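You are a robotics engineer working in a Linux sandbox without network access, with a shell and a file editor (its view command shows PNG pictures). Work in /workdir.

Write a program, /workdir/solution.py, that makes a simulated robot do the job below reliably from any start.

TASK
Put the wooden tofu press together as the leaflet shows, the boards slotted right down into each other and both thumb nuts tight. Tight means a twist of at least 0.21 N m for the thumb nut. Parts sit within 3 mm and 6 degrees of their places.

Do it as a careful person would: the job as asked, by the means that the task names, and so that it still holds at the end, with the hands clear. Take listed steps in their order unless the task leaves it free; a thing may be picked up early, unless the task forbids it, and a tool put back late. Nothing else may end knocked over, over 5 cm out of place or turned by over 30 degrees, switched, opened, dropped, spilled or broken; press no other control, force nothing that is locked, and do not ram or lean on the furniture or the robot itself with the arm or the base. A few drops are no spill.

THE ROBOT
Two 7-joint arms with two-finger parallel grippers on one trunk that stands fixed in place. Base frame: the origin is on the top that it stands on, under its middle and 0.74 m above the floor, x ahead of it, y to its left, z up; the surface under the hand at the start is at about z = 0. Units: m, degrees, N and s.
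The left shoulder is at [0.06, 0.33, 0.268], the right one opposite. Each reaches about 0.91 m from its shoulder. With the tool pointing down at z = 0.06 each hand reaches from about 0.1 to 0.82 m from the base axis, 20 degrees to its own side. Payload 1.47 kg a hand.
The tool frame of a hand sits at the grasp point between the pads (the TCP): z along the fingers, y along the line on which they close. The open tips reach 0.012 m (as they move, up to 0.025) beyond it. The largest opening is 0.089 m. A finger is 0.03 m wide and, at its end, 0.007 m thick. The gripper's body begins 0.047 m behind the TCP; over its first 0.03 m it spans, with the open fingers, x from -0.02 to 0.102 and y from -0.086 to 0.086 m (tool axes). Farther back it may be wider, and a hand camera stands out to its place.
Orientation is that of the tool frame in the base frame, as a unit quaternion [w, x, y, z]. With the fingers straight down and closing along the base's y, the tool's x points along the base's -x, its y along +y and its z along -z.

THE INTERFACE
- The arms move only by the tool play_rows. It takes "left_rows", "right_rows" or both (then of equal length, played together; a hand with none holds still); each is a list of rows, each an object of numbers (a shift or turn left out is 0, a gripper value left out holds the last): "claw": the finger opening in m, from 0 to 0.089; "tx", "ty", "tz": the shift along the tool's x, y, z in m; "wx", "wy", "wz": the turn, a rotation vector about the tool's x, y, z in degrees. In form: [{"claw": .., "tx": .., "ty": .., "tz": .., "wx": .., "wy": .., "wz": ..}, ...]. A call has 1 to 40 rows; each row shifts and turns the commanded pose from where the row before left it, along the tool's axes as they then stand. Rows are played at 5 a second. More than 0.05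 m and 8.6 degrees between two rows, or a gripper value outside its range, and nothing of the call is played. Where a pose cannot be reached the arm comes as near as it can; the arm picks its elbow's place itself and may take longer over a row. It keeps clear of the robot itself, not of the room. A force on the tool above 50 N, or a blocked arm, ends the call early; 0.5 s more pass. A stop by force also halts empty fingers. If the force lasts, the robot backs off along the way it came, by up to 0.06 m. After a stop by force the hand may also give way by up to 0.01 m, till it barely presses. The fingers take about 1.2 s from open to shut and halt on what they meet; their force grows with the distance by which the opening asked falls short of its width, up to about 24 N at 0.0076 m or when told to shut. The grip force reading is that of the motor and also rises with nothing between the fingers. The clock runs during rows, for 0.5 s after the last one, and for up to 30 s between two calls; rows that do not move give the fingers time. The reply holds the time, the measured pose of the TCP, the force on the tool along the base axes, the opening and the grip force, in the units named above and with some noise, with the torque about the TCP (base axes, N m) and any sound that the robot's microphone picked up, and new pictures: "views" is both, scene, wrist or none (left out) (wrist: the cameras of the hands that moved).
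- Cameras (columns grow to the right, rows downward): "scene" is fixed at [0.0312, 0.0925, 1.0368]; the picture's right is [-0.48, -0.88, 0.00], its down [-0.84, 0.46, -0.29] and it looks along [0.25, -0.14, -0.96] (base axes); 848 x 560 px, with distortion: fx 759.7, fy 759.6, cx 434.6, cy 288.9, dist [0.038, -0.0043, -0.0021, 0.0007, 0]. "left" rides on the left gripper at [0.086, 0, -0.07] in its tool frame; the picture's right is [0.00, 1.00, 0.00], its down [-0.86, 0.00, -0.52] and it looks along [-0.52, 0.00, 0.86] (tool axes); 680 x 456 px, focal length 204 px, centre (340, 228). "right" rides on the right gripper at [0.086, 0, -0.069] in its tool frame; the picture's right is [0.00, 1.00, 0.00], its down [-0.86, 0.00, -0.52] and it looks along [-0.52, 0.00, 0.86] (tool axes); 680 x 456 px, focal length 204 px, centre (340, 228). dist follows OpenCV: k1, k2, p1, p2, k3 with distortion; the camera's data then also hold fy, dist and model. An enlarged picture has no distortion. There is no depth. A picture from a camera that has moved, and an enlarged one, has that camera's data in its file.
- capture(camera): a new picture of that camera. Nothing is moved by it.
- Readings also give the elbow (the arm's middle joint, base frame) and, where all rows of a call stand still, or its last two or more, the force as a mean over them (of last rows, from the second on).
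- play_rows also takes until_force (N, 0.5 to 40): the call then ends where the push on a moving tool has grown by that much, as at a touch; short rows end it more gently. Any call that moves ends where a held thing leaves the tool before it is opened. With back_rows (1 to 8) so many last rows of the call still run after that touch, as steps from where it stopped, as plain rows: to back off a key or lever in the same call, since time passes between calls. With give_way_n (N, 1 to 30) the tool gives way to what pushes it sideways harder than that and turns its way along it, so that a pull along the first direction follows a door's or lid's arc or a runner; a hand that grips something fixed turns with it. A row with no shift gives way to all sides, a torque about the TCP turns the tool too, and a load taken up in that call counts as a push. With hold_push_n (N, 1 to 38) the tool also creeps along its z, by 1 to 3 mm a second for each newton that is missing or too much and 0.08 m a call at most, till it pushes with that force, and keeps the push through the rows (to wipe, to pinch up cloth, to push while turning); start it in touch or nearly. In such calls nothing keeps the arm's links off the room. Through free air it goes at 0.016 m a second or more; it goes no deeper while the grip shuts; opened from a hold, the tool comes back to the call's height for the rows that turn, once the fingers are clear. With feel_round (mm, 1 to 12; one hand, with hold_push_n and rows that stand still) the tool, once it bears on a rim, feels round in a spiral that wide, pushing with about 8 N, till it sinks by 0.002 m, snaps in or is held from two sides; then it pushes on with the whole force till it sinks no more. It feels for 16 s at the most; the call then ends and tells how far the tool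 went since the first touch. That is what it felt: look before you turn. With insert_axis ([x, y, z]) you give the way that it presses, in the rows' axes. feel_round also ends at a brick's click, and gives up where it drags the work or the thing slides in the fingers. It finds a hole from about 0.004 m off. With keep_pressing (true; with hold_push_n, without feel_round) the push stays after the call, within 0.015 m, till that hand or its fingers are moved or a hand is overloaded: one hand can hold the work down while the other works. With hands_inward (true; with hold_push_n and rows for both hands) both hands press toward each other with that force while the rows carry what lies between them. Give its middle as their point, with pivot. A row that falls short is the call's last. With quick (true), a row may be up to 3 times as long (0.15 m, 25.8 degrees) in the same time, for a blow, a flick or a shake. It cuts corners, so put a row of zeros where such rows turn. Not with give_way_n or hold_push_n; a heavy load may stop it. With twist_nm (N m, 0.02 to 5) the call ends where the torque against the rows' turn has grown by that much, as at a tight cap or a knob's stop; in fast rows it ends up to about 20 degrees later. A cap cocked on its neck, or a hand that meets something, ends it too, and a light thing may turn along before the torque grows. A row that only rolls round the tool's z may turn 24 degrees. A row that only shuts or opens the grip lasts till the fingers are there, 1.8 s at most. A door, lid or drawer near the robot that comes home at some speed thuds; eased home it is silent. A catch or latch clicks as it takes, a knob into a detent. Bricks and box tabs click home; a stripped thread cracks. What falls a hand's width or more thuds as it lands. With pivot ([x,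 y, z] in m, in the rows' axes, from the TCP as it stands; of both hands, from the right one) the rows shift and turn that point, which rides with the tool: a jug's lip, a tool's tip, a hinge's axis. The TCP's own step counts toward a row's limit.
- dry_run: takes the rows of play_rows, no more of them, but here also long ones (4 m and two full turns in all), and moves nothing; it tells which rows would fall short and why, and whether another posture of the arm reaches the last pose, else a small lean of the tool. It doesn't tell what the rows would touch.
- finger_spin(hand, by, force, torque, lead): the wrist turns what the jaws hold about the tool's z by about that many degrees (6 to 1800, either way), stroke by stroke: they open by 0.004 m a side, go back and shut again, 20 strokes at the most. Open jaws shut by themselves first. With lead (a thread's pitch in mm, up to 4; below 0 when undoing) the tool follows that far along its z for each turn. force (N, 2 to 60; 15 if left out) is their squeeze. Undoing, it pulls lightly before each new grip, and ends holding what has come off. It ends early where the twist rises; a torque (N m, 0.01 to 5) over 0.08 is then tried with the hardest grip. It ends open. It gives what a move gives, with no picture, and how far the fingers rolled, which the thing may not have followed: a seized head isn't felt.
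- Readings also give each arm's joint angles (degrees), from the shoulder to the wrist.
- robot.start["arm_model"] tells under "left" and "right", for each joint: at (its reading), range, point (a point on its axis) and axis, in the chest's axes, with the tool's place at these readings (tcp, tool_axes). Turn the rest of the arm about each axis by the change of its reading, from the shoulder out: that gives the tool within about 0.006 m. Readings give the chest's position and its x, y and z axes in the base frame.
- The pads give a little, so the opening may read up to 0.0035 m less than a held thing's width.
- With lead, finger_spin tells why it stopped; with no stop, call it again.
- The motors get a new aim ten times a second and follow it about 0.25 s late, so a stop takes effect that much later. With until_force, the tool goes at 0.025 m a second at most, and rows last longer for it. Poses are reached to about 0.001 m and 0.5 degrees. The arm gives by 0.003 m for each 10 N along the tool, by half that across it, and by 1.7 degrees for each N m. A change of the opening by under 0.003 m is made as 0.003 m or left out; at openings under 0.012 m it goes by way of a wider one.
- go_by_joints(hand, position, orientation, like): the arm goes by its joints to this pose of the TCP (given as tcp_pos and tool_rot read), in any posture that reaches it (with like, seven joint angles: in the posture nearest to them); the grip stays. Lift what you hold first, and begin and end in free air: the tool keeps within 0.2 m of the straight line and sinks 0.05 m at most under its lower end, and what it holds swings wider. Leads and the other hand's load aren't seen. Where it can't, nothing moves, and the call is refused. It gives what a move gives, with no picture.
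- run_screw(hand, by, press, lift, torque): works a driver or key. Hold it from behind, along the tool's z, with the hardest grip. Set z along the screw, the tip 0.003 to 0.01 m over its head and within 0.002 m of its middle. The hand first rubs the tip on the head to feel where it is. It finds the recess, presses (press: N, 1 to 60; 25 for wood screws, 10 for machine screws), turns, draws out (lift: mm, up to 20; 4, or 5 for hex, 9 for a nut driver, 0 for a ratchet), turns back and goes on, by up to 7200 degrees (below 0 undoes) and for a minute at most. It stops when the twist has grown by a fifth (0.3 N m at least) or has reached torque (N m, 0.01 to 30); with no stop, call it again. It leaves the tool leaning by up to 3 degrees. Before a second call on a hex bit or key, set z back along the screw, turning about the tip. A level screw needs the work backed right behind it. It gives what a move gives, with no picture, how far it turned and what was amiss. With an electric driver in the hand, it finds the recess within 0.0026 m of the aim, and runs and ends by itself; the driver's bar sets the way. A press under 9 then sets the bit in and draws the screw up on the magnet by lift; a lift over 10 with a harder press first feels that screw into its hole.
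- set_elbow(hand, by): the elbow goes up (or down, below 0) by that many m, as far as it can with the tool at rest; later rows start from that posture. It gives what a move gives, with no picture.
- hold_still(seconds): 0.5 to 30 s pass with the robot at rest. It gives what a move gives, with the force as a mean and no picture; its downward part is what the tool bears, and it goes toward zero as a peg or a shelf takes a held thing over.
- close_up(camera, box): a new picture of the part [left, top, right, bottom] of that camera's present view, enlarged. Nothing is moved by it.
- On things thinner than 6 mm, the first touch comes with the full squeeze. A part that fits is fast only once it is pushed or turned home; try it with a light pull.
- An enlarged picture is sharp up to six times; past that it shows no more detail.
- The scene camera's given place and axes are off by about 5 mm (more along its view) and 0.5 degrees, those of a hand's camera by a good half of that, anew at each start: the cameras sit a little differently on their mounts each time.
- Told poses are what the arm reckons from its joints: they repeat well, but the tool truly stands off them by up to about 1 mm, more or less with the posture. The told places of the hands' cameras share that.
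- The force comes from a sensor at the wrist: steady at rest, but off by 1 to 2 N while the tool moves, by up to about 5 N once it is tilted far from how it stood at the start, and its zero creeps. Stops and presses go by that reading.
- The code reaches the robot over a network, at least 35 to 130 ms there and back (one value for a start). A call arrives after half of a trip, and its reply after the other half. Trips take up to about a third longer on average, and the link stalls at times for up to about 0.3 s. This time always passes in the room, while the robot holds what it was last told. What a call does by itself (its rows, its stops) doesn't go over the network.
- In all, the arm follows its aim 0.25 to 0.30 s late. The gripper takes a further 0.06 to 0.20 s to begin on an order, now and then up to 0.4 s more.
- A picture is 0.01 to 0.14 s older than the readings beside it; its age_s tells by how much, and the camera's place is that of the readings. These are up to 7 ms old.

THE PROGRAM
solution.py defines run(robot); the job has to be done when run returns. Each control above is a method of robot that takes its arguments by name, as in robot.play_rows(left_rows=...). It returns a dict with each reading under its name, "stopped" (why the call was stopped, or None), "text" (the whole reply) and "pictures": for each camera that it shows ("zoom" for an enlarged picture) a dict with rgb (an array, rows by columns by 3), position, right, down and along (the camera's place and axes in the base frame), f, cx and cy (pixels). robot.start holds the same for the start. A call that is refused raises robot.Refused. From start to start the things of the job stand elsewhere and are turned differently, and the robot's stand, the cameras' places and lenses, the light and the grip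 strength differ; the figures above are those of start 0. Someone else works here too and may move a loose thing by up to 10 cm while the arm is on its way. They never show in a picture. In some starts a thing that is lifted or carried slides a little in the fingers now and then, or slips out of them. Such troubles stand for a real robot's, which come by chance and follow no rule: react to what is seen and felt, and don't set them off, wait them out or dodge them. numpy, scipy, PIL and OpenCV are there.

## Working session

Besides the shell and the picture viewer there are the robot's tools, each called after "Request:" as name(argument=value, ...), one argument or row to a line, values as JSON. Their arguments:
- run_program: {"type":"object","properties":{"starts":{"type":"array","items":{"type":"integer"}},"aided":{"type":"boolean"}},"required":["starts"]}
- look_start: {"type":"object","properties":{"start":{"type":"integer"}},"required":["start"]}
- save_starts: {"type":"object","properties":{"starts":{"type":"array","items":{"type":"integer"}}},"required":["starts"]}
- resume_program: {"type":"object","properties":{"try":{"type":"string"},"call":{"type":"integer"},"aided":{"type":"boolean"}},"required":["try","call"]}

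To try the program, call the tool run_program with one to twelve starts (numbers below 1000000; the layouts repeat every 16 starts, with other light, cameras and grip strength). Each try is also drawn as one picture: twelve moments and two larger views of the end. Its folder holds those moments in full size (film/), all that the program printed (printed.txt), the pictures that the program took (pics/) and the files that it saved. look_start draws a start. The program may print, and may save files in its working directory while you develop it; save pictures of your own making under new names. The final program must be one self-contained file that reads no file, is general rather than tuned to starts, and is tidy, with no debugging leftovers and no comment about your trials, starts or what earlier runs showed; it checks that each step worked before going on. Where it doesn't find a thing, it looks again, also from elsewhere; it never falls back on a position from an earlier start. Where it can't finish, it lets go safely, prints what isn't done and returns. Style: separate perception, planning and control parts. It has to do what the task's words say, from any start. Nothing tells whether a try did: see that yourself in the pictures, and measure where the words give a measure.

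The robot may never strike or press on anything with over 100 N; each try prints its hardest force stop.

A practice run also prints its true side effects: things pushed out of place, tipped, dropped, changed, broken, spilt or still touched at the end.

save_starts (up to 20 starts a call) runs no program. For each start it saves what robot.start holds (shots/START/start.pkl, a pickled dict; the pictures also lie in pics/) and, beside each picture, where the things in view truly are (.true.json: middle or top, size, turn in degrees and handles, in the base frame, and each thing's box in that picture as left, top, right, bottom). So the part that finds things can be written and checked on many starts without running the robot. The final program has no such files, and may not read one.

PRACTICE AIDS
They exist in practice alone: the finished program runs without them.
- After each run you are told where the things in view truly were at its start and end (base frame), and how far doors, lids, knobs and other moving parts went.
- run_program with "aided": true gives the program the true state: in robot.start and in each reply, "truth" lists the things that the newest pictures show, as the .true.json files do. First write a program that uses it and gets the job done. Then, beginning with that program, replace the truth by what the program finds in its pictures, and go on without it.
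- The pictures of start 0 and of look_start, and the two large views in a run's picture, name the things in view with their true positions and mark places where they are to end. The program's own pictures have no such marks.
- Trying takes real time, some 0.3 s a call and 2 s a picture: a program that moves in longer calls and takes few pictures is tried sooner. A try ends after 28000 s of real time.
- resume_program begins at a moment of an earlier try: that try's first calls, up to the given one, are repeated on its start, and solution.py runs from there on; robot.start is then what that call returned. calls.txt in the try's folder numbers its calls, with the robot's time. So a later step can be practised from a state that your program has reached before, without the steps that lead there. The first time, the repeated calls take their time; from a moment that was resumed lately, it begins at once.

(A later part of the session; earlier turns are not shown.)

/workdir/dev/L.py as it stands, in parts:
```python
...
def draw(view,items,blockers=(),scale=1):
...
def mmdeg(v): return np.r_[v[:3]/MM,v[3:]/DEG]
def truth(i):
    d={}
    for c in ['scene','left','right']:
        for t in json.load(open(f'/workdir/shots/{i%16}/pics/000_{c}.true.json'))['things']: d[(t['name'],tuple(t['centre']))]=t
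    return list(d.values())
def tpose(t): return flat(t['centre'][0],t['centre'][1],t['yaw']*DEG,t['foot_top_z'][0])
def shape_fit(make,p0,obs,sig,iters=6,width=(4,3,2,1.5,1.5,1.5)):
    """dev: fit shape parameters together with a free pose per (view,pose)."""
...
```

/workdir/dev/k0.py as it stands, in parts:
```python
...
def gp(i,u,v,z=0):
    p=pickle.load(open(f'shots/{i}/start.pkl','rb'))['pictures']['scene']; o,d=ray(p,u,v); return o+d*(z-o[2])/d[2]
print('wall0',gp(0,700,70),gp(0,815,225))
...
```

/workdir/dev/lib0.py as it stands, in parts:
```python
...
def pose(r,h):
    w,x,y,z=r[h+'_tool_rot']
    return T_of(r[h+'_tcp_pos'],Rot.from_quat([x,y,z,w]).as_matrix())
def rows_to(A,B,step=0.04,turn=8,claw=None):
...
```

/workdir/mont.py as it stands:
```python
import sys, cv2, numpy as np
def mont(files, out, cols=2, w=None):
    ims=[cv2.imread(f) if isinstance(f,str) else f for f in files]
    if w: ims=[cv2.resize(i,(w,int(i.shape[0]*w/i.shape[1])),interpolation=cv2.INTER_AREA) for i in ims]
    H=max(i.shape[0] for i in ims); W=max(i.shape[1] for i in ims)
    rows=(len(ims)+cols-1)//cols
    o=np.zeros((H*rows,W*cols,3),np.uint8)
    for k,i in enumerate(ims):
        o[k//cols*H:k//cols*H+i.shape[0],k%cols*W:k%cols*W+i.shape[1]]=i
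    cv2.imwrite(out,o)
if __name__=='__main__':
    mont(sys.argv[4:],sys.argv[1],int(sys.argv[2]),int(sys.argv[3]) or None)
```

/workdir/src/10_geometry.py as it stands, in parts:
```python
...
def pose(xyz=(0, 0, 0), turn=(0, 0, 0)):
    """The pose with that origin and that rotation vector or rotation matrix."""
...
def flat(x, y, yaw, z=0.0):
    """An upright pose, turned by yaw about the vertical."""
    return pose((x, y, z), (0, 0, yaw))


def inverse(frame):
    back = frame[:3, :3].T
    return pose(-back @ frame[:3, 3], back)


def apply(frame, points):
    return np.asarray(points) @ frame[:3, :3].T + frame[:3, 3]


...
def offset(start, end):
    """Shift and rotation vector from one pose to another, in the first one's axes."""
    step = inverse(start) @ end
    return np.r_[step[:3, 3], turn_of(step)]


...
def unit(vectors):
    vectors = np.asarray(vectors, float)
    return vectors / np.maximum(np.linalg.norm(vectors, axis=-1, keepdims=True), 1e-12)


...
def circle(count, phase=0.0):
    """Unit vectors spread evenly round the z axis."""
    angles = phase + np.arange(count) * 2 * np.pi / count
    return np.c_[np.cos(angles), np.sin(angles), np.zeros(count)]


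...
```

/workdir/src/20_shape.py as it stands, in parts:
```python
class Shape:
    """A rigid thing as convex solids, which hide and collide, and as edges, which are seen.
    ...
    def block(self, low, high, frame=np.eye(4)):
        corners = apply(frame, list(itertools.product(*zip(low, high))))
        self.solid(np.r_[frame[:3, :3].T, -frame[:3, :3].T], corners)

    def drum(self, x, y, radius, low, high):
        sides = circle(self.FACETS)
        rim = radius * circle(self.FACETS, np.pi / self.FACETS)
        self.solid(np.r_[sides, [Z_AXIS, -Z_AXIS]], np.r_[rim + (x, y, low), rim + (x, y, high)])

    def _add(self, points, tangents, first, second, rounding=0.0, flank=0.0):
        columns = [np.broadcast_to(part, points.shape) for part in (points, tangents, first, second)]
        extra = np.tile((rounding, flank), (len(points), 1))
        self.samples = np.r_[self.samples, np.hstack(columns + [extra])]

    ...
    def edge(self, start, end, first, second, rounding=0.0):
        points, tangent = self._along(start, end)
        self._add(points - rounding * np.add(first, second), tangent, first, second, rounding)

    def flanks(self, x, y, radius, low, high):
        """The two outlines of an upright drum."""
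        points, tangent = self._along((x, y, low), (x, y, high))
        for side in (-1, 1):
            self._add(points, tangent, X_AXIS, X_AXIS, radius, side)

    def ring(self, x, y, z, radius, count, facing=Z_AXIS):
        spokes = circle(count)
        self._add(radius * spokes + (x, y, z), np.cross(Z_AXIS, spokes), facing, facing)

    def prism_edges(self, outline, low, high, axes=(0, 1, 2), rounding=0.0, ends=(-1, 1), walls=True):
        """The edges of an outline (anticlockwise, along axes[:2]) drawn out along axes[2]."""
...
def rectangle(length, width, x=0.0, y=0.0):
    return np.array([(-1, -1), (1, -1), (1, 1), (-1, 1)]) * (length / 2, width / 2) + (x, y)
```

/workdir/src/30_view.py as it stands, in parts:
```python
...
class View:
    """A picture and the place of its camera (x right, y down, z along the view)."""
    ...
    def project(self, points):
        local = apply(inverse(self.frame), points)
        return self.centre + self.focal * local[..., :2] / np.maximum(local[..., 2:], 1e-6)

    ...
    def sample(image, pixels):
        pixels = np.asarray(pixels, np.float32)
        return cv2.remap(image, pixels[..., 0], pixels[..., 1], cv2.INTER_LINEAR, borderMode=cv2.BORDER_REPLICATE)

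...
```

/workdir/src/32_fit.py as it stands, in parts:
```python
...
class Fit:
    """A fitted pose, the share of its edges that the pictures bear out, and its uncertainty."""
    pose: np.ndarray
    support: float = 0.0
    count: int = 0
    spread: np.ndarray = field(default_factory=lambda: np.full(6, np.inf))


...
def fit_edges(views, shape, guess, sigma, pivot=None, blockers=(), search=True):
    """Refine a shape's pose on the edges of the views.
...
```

View /workdir/pics/a.png

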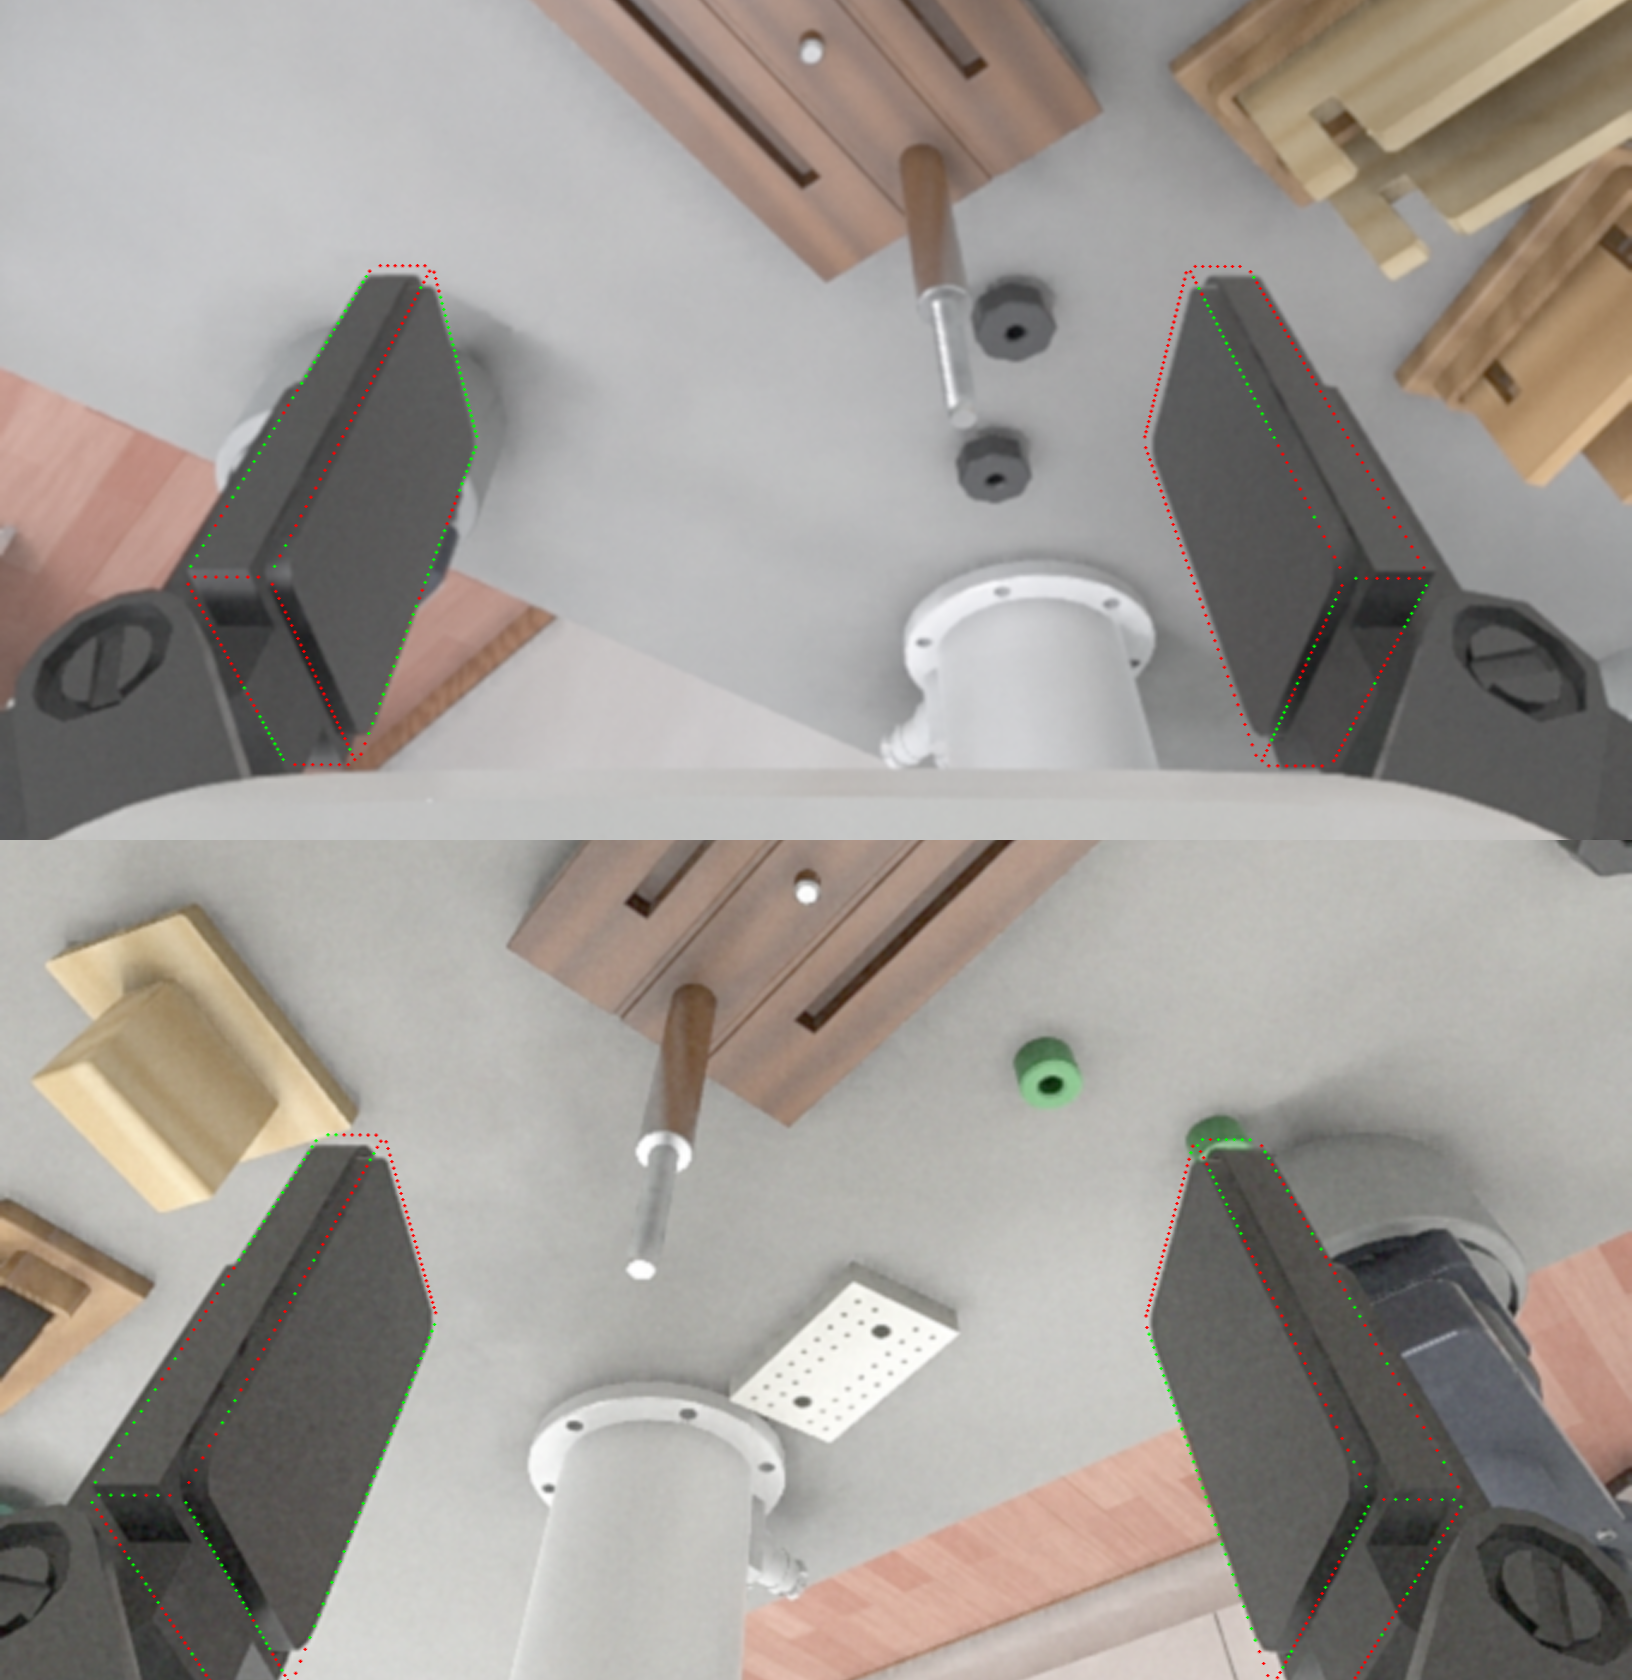

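```bash
cd /workdir; cat > dev/t.py <<'EOF'
exec(open('/workdir/dev/L.py').read())
cal=pickle.load(open('dev/cal.pkl','rb'))
def mk(p):
    yi,zt,xf,yo,yo2,ze,xb=p
    s=Shape(.7*MM)
    E=lambda a,b: s.edge(a,b,(.7,0,-.7),(.7,0,-.7))
    for k in(-1,1):
        E((-.011,k*yi,zt),(.011,k*yi,zt))
        E((-xf,k*yi,.007),(-xf,k*yi,-.022))
        E((.015,k*yo,.008),(.015,k*yo,-.006))
        E((.012,k*yo2,-.002),(.012,k*yo2,-.02))
        E((.015,k*.0468,ze),(.015,k*.0508,ze))
    s.spacing=2*MM
    E((xb,-.018,-.044),(xb,.018,-.044))
    return s
obs=[];key=[]
for i in [0,3,5,7,12,14]:
    st=pickle.load(open(f'shots/{i}/start.pkl','rb'))
    for s in pickle.load(open(f'runs/006_start{i}/shots.pkl','rb')):
        if s['name']!='fing': continue
        h=s['hand']; c=cal[i,h]; v=View(s,pose(c[:3],c[3:]))
        w,x,y,z=st[h+'_tool_rot']; T=pose(st[h+'_tcp_pos'],Rotation.from_quat([x,y,z,w]).as_matrix())
        M=inverse(T)@View(st['pictures'][h]).told
        obs.append((v,v.told@inverse(M))); key.append((i,h))
p=np.array([44.4,11.2,15,51.4,54,10.5,27])*MM
sig=[.4*MM]*3+[.15*DEG]*3
for it in range(3):
    p,sd,poses=shape_fit(mk,p,obs,sig,width=(8,6,4,3,2,1.5,1.5)if it==0 else(4,3,2,1.5,1.5)); print(p/MM,sd/MM)
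sh=mk(p); D=[]
for o,k in zip(obs,key):
    v=o[0]; c=cal[k]; C=pose(c[:3],c[3:])
    g=v.frame@inverse(v.told)@o[1]
    f=fit_edges([v],sh,g,[3*MM,3*MM,4*MM]+[.35*DEG]*3,pivot=v.frame)
    d=mmdeg(offset(o[1],f.pose)); D.append(d); print(k,d,round(f.support,2))
print(np.mean(D,0),np.std(D,0),mmdeg(f.spread))
v=obs[4][0]; v.rgb=255*(v.rgb/255)**.55
cv2.imwrite('pics/a.png',draw(v,[(sh,poses[4])],scale=2)[100:800])
EOF
python3 dev/t.py
```

```text
[43.773  9.372 13.017 52.055 55.225 10.505 27.282] [0.15  0.28  0.328 0.049 0.05  0.102 0.169]
[43.742  9.309 12.951 52.052 55.223 10.496 27.231] [0.15  0.281 0.328 0.049 0.05  0.102 0.17 ]
[43.749  9.323 12.966 52.053 55.223 10.498 27.145] [0.15  0.281 0.328 0.049 0.05  0.102 0.171]
(0, 'left') [ 0.225  0.541 -0.692  0.037  0.066  0.099] 0.92
(0, 'left') [ 0.228  0.525 -0.647  0.021  0.056  0.072] 0.92
(0, 'left') [ 0.221  0.545 -0.683  0.029  0.088  0.09 ] 0.92
(0, 'right') [ 0.277 -0.911  0.034 -0.132 -0.006  0.021] 0.91
(0, 'right') [ 0.259 -0.887  0.083 -0.165  0.019  0.003] 0.88
(0, 'right') [ 0.261 -0.901  0.02  -0.129 -0.014 -0.008] 0.92
(3, 'left') [ 0.036  0.052  0.867 -0.029 -0.031 -0.331] 0.95
(3, 'left') [ 0.031  0.051  0.863 -0.028 -0.1   -0.316] 0.91
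(3, 'left') [ 0.041  0.065  0.857 -0.024 -0.106 -0.313] 0.93
(3, 'right') [-0.443 -0.883 -0.005 -0.171 -0.297 -0.193] 0.9
(3, 'right') [-0.484 -0.889 -0.023 -0.212 -0.276 -0.249] 0.91
(3, 'right') [-0.423 -0.881 -0.095 -0.15  -0.258 -0.202] 0.91
(5, 'left') [-0.194  0.006 -0.302  0.176 -0.164  0.009] 0.93
(5, 'left') [-0.2   -0.02  -0.354  0.16  -0.108 -0.036] 0.9
(5, 'left') [-0.167  0.005 -0.324  0.164 -0.152  0.011] 0.92
(5, 'right') [ 0.237  0.099 -0.007 -0.093  0.2   -0.167] 0.91
(5, 'right') [ 0.231  0.115  0.021 -0.096  0.197 -0.157] 0.9
(5, 'right') [ 0.216  0.109 -0.012 -0.078  0.182 -0.161] 0.92
(7, 'left') [ 0.097 -0.463  0.519 -0.284  0.208 -0.341] 0.92
(7, 'left') [ 0.164 -0.459  0.491 -0.265  0.228 -0.333] 0.92
(7, 'left') [ 0.092 -0.479  0.523 -0.303  0.151 -0.358] 0.94
(7, 'right') [-0.101  0.424  0.557 -0.207  0.096 -0.217] 0.92
(7, 'right') [-0.102  0.435  0.583 -0.217  0.108 -0.23 ] 0.92
(7, 'right') [-0.109  0.413  0.575 -0.166  0.086 -0.206] 0.92
(12, 'left') [ 0.388 -0.505 -0.549 -0.035  0.022 -0.402] 0.93
(12, 'left') [ 0.378 -0.53  -0.518 -0.044  0.021 -0.437] 0.89
(12, 'left') [ 0.391 -0.517 -0.537 -0.052 -0.024 -0.422] 0.92
(12, 'right') [-0.597 -0.409  0.079 -0.098 -0.125 -0.155] 0.92
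(12, 'right') [-0.615 -0.396  0.105 -0.085 -0.14  -0.129] 0.9
(12, 'right') [-0.618 -0.406  0.081 -0.07  -0.134 -0.144] 0.92
(14, 'left') [ 0.094  0.25   0.38   0.042  0.243 -0.086] 0.92
(14, 'left') [ 0.067  0.21   0.451  0.06   0.172 -0.096] 0.91
(14, 'left') [ 0.088  0.252  0.411  0.05   0.253 -0.113] 0.92
(14, 'right') [-0.137 -0.856 -1.255 -0.228  0.261 -0.238] 0.9
(14, 'right') [-0.118 -0.834 -1.248 -0.269  0.243 -0.226] 0.89
(14, 'right') [-0.154 -0.847 -1.278 -0.217  0.251 -0.245] 0.92
[-0.012 -0.222 -0.029 -0.086  0.034 -0.172] [0.286 0.492 0.573 0.126 0.162 0.146] [0.594 0.478 0.229 0.274 0.245 0.12 ]
```

View /workdir/pics/a.png

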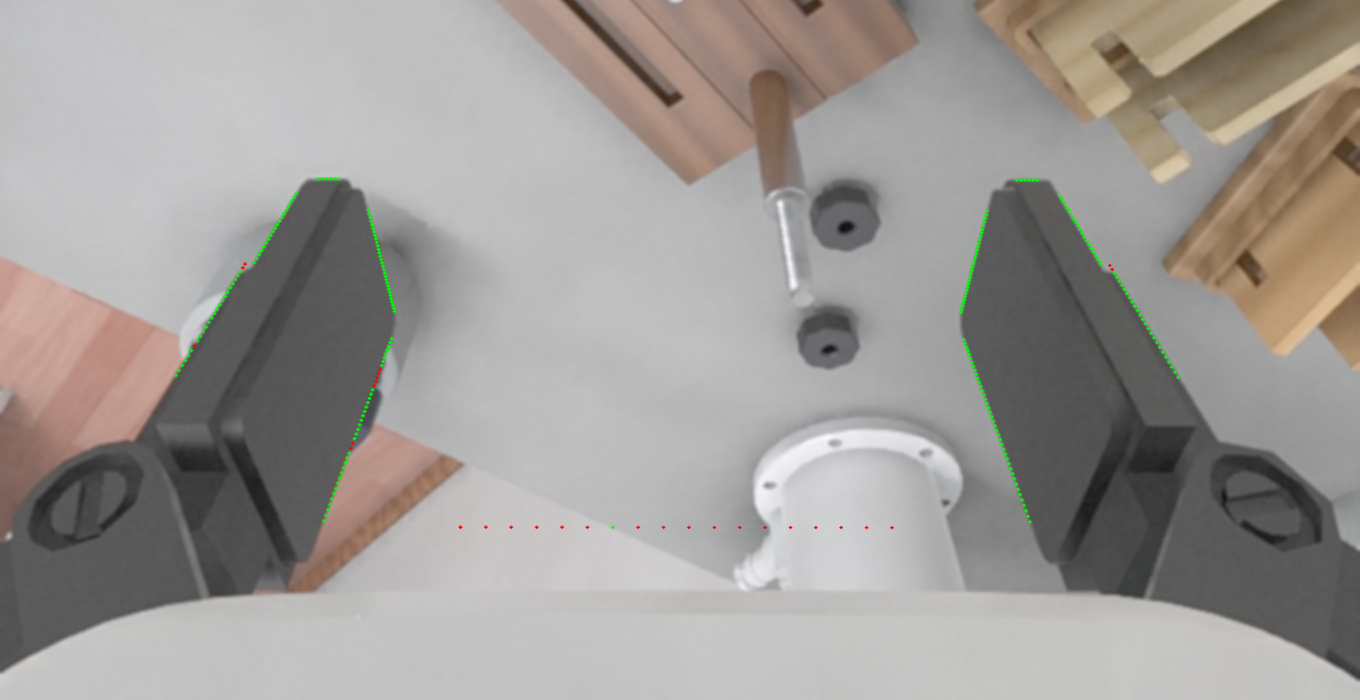

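```bash
cd /workdir; sed -i 's/yi,zt,xf,yo,yo2,ze,xb=p/yi,zt,xf,yo,yo2,ze,xb=p; yi=.04445/; s/p=np.array(\[44.4,11.2,15,51.4,54,10.5,27\])/p=np.array([44.4,10.6,14.5,52,55.2,10.5,13.5])/; s/E((.012,k\*yo2,-.002)/E((.012,k*yo2,-.004)/; s/; print(k,d,round(f.support,2))//' dev/t.py
python3 - <<'EOF'
exec(open('/workdir/dev/L.py').read())
cal=pickle.load(open('dev/cal.pkl','rb'))
for i,h in [(0,'left'),(0,'right'),(3,'left'),(3,'right'),(7,'left'),(14,'right')]:
    st=pickle.load(open(f'shots/{i}/start.pkl','rb'))
    s=[s for s in pickle.load(open(f'runs/006_start{i}/shots.pkl','rb')) if s['name']=='fing' and s['hand']==h][0]
    c=cal[i,h]; v=View(s,pose(c[:3],c[3:])); w,x,y,z=st[h+'_tool_rot']; T=pose(st[h+'_tcp_pos'],Rotation.from_quat([x,y,z,w]).as_matrix())
    M=inverse(T)@View(st['pictures'][h]).told; tool=v.told@inverse(M)
    xs=np.arange(5,35,.25)*MM
    g=np.mean([v.sample(v.rgb,v.project(apply(tool,np.c_[xs,0*xs+y,0*xs-.044]))[None])[0].mean(1) for y in np.linspace(-.018,.018,9)],0)
    d=np.abs(np.diff(g)); k=np.argsort(-d)[:4]; print(i,h,xs[k]/MM,d[k], mmdeg(offset(np.eye(4),M))[:3])
EOF
```

```text
0 left [20.25 16.25 16.   22.5 ] [5.013 4.514 4.443 3.479] [ 86.3   0.3 -70.5]
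0 right [18.5  18.25 18.75 18.  ] [20.432 15.192  8.588  7.775] [ 85.701  -0.629 -69.   ]
3 left [18.   18.5  33.   29.75] [6.04  5.508 5.323 5.144] [ 86.5   0.1 -70.3]
3 right [5.   5.25 5.5  5.75] [9.258 7.014 5.273 2.208] [ 85.941  -0.128 -70.028]
7 left [17.5  17.75 20.   20.25] [8.136 6.923 6.377 5.933] [ 86.6    -0.173 -70.4  ]
14 right [ 6.    5.75 12.75 12.5 ] [10.734 10.432  8.646  8.359] [ 86.361  -0.313 -69.971]
```

```bash
cd /workdir; sed -i '/s.spacing=2\*MM/d; /E((xb,/d; s/\[3\*MM,3\*MM,4\*MM\]+\[.35\*DEG\]\*3/[3*MM,3*MM,5*MM]+[.6*DEG]*3/' dev/t.py; python3 dev/t.py | tail -3
cat > dev/t2.py <<'EOF'
exec(open('/workdir/dev/L.py').read())
cal=pickle.load(open('dev/cal.pkl','rb'))
S4={s['name']:s for s in pickle.load(open('runs/004_start0/shots.pkl','rb'))}
S5={s['name']:s for s in pickle.load(open('runs/005_start0/shots.pkl','rb'))}
def V(s): c=cal[0,s['hand']]; return View(s,pose(c[:3],c[3:]))
tr=truth(0); P=lambda n:[tpose(t) for t in tr if n in t['name']]
def board(L,H,sx,sw,sd,rd,up):
    s=Shape(); a,b=sx-sw/2,sx+sw/2; h=L/2
    o=np.array([(-h,0),(h,0),(h,H),(b,H),(b,H-sd),(a,H-sd),(a,H),(-a,H),(-a,H-sd),(-b,H-sd),(-b,H),(-h,H)])
    if not up: o=(o*(1,-1)+(0,H))[::-1]
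    s.prism_edges(o,-.004,.004,(0,2,1),rd)
    lo,hi=((0,H-sd) if up else (sd,H))
    s.block((-h,-.004,lo),(h,.004,hi))
    for x0,x1 in((-h,-b),(-a,a),(b,h)): s.block((x0,-.004,0),(x1,.004,H))
    return s
def rack(L):
    s=Shape(); s.block((-L/2-.011,-.04,0),(L/2+.011,.04,.01)); s.prism_edges(rectangle(L+.022,.08),0,.01,rounding=1.5*MM)
    for k in(-1,1): s.block((-L/2-.005,k*.021-.009,.01),(L/2+.005,k*.021+.009,.02))
    return s
ims=[]
def go(name,mk,p,obs,show,sig=[1.5*MM]*2+[.5*MM,.3*DEG,.3*DEG,1*DEG]):
    p=np.array(p)*MM
    obs=[(o[0],fit_edges([o[0]],mk(p),o[1],sig,blockers=o[2]).pose,o[2]) for o in obs]
    for w in[(8,6,4,3,2),(3,2,1.5,1.5)]:
        p,sd,poses=shape_fit(mk,p,obs,sig,width=w)
    print(name,p/MM,sd/MM)
    for k in show: ims.append(draw(obs[k][0],[(mk(p),poses[k])],obs[k][2]))
for name,L,H,sx,up,shots in(('long side',.144,.06,54,1,[S5['long0'],S4['long0'],S5['long1']]),('short end',.104,.05,34,0,[S5['short1'],S5['short0']])):
    Ts=P(name); R=pose((Ts[0][:3,3]+Ts[1][:3,3])/2*(1,1,0),Ts[0][:3,:3]); b0=board(L,H,sx*MM,.0095,.025,0,up)
    obs=[(V(s),Ts[k],[(rack(L),R),(b0,Ts[1-k])]) for s in shots for k in(0,1)]
    go(name,lambda p:board(L,H,*p,up),[sx,9.5,25,.5],obs,[0])
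def plunger(p):
    t,hl,hw,r1,r2=p; s=Shape()
    s.block((-.0485,-.0285,0),(.0485,.0285,t)); s.prism_edges(rectangle(.097,.057),0,t,rounding=r1)
    s.block((-hl/2,-hw/2,t),(hl/2,hw/2,.058)); s.prism_edges(rectangle(hl,hw),t,.058,rounding=r2,ends=(1,))
    return s
go('plunger',plunger,[10,58,20,1,1.5],[(V(S4[n]),P('plunger')[0],[]) for n in('plunger0','plunger1')],[1])
def plate(p):
    hr,dr,dx,y1,y2,rd=p; s=Shape()
    s.block((-.0485,-.0285,0),(.0485,.0285,.012)); s.prism_edges(rectangle(.097,.057),0,.012,rounding=rd)
    for k in(-1,1):
        s.ring(k*.03,0,.012,hr,16)
        for i in range(-4,5):
            for y in(y1,y2): s.ring(i*dx,k*y,.012,dr,4)
    return s
go('plate',plate,[4.6,1.4,10,11,20,.3],[(V(S4['plate']),P('plate')[0],[])],[])
def bar(p):
    hr,hx,rd=p; s=Shape()
    s.block((-.104,-.014,0),(.104,.014,.014)); s.prism_edges(rectangle(.208,.028),0,.014,rounding=rd)
    for k in(-1,1): s.ring(k*hx,0,.014,hr,16)
    return s
go('bar',bar,[4.8,88,.3],[(V(S4[n]),P('bar')[0],[]) for n in('bar','b2z','b1z')],[])
def buf(p):
    ro,co,ri,ci,c2=p; s=Shape(1.5*MM)
    s.drum(0,0,.0105,0,.016); s.flanks(0,0,ro,.001,.015); s.ring(0,0,.016,ro-co,40); s.ring(0,0,.016,ri+ci,24); 
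    s.planes=s.planes[:0]; s.ring(0,0,.016-c2,ri,24)
    return s
go('buffer',buf,[11,1,4.6,1,1],[(V(S4[n]),[T for T in P('buffer') if T[0,3]>.3][0],[]) for n in('buffer','plunger1')],[0],[1.5*MM]*2+[.3*MM,.1*DEG,.1*DEG,1e-4])
v=V(S5['nut']); T=[T for T in P('nut') if T[0,3]>.2][0]
a=np.arange(-.02,.02,.00005); Pw=apply(T,np.stack(np.broadcast_arrays(a[None,:],-a[:,None],.018),-1))
im=v.sample(v.rgb,v.project(Pw))[...,::-1]; im=(255*(im/255)**.6).astype(np.uint8)
for r in(4,5,6,14,15,16): cv2.circle(im,(400,400),r*20,(0,255,255),1)
ims.append(cv2.resize(im,(456,456),interpolation=cv2.INTER_AREA))
v.rgb=255*(v.rgb/255)**.5; ims.append(draw(v,[]))
mont(ims,'pics/a.png',2)
EOF
python3 dev/t2.py
```

```text
[44.4   10.586 14.508 52.082 55.265 10.522 13.5  ] [3.    0.068 0.065 0.048 0.049 0.102 3.   ]
[44.4   10.586 14.508 52.082 55.265 10.522 13.5  ] [3.    0.068 0.065 0.048 0.049 0.102 3.   ]
[-0.058 -0.218 -0.002 -0.064  0.064 -0.15 ] [0.283 0.483 0.568 0.133 0.147 0.136] [0.731 0.623 0.287 0.358 0.3   0.137]
long side [54.072  9.132 25.513  0.161] [0.047 0.076 0.177 0.063]
short end [34.052  9.089 25.56   0.158] [0.061 0.111 0.188 0.082]
plunger [ 6.478 59.874 22.049 -5.674  1.129] [0.395 0.445 0.684 0.486 0.965]
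plate [ 4.562  1.446 10.032 11.036 20.06   0.561] [0.035 0.015 0.017 0.032 0.039 0.239]
bar [ 4.613 87.973  0.739] [0.068 0.111 0.089]
buffer [11.238  1.14   4.568  1.041  1.048] [0.038 0.036 0.026 0.034 0.074]
```

View /workdir/pics/a.png

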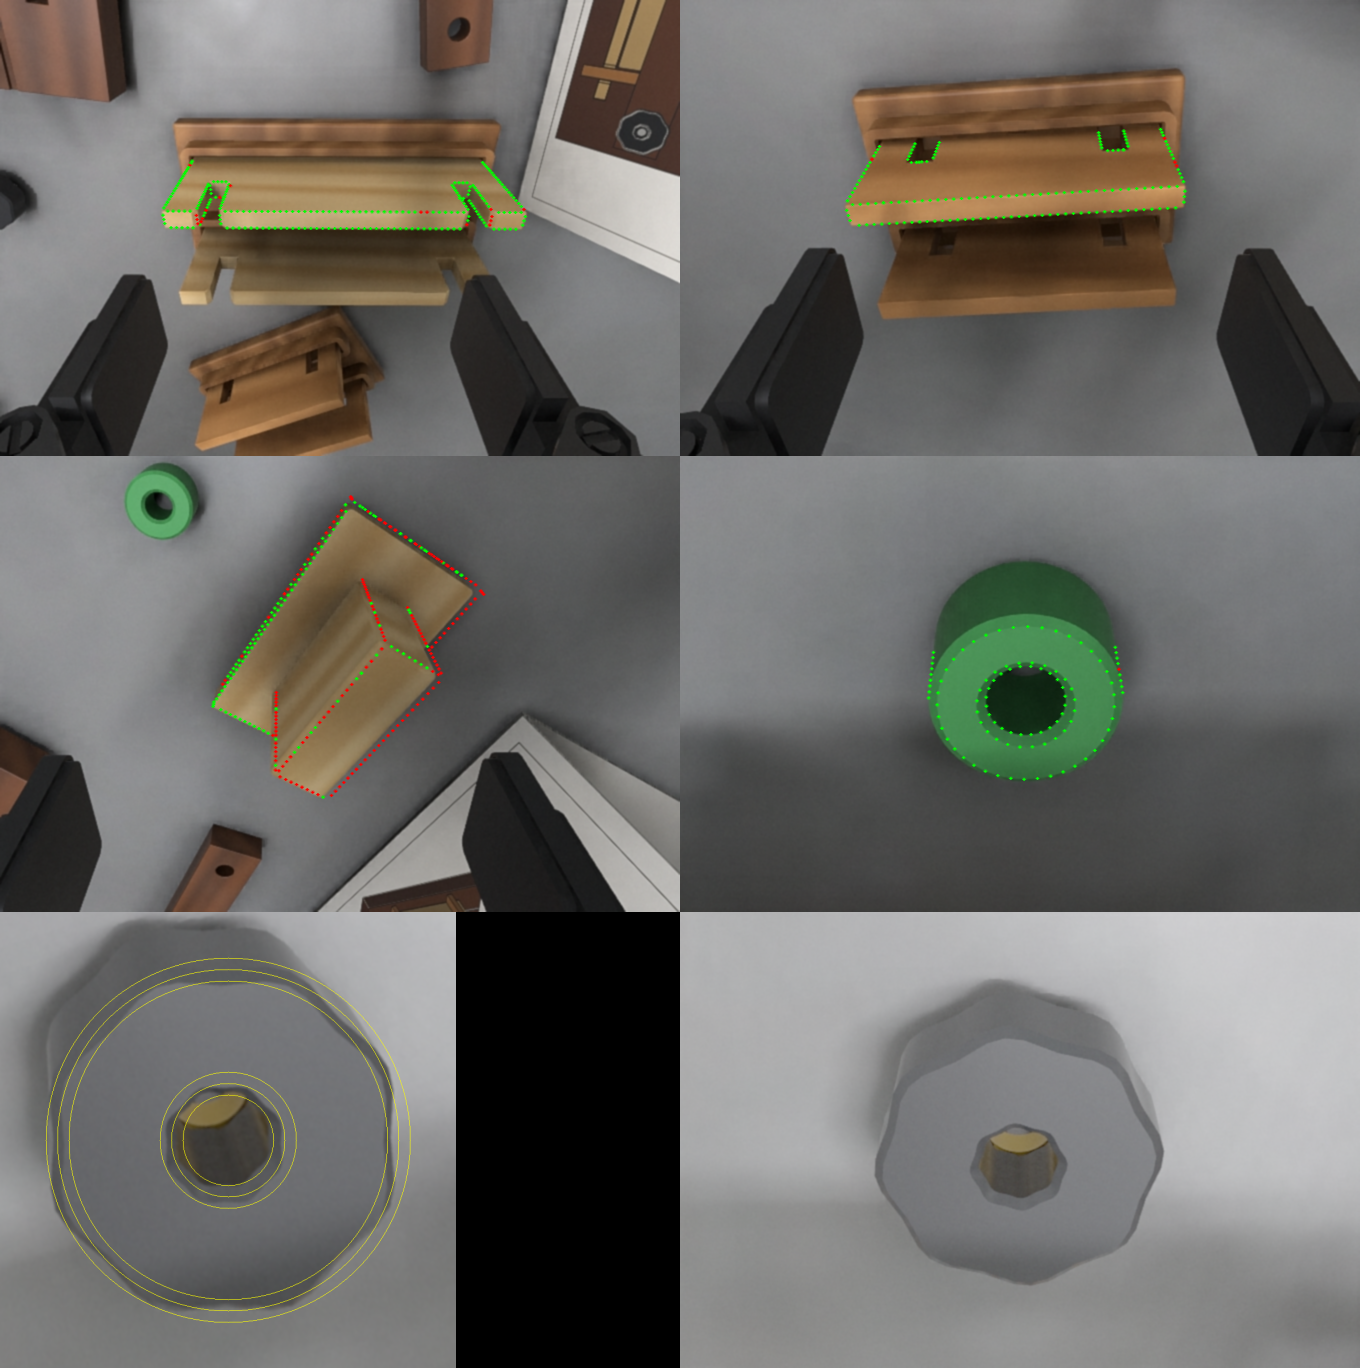

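```bash
cd /workdir; python3 - <<'EOF'
src=open('dev/t2.py').read()
exec(src[:src.index("for name,L,H")])
def plunger(p):
    t,hl,hw,r1,r2=p; s=Shape()
    s.block((-.0485,-.0285,0),(.0485,.0285,t)); s.prism_edges(rectangle(.097,.057),0,t,rounding=r1)
    s.block((-hl/2,-hw/2,t),(hl/2,hw/2,.058)); s.prism_edges(rectangle(hl,hw),t,.058,rounding=r2,ends=(1,))
    return s
for t,hl,hw in[(12,60,20),(10,60,20),(14,60,20),(12,60,22),(12,56,20),(12,60,18)]:
    sh=plunger(np.array([t,hl,hw,1,1.5])*MM)
    print(t,hl,hw,[ (round(f.support,2),mmdeg(offset(P('plunger')[0],f.pose)).round(1)) for f in[fit_edges([V(S4[n])],sh,P('plunger')[0],[1.5*MM]*2+[.5*MM,.3*DEG,.3*DEG,1*DEG]) for n in('plunger0','plunger1')]])
go('plunger',plunger,[12,60,20,1,1.5],[(V(S4[n]),P('plunger')[0],[]) for n in('plunger0','plunger1')],[0,1],[1*MM]*2+[.3*MM,.1*DEG,.1*DEG,.5*DEG])
def nut(p):
    r0,a,b,c,ri,ci=p; s=Shape()
    th=np.arange(96)*2*np.pi/96; k=1+(a*np.cos(8*th)+b*np.cos(16*th))/r0
    for r,z,st in((r0-c,.018,1),(r0,.018-c,1),(ri,.018-c,3),(ri+ci,.018,3)):
        pts=np.c_[r*k*np.cos(th),r*k*np.sin(th),z+0*th]; tg=unit(np.roll(pts,-1,0)-np.roll(pts,1,0))
        s._add(pts[::st],tg[::st],Z_AXIS,Z_AXIS)
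    return s
T=[T for T in P('nut') if T[0,3]>.2][0]
for y in(0,22.5): print(fit_edges([V(S5['nut'])],nut(np.array([15.3,.6,0.1,1,4.5,1])*MM),T@flat(0,0,y*DEG),[1*MM]*2+[.3*MM,.1*DEG,.1*DEG,2*DEG]).support)
go('nut',nut,[15.3,.6,0.1,1,4.5,1],[(V(S5['nut']),T,[])],[0],[1*MM]*2+[.2*MM,.1*DEG,.1*DEG,2*DEG])
mont(ims,'pics/a.png',2)
EOF
```

```text
12 60 20 [(np.float64(0.72), array([-0.4, -0.7,  0. ,  0.1, -0.1,  0.2])), (np.float64(0.5), array([-0.6, -0.1, -0.1,  0.2, -0.1,  0.1]))]
10 60 20 [(np.float64(0.67), array([-0.4,  0.3,  0.2,  0.1, -0.1,  0.1])), (np.float64(0.52), array([-1. ,  0.5,  0. ,  0. ,  0. ,  0.2]))]
14 60 20 [(np.float64(0.63), array([-0.7, -1.5, -0.1, -0.1,  0. ,  0.2])), (np.float64(0.58), array([-1.5, -0.7, -0. , -0. , -0. ,  0.3]))]
12 60 22 [(np.float64(0.73), array([-0.4,  0.5,  0.2, -0.1, -0.1,  0.1])), (np.float64(0.55), array([-0.6,  0.7, -0.2,  0.1, -0.1,  0.3]))]
12 56 20 [(np.float64(0.54), array([-0.3, -0.7,  0. ,  0.1, -0. ,  0.2])), (np.float64(0.42), array([-1.2, -0.1,  0.1,  0.1, -0. ,  0.3]))]
12 60 18 [(np.float64(0.7), array([-0.3,  0.5,  0. ,  0.1, -0. ,  0.2])), (np.float64(0.48), array([-1. ,  2.7,  0.3, -0.2,  0. ,  0.2]))]
plunger [ 7.141 59.998 22.708 -4.893  1.141] [0.277 0.324 0.383 0.31  0.608]
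0.1953125
0.41796875
nut [14.993 -0.195  0.028  0.294  4.614  0.507] [0.039 0.033 0.03  0.045 0.037 0.058]
```

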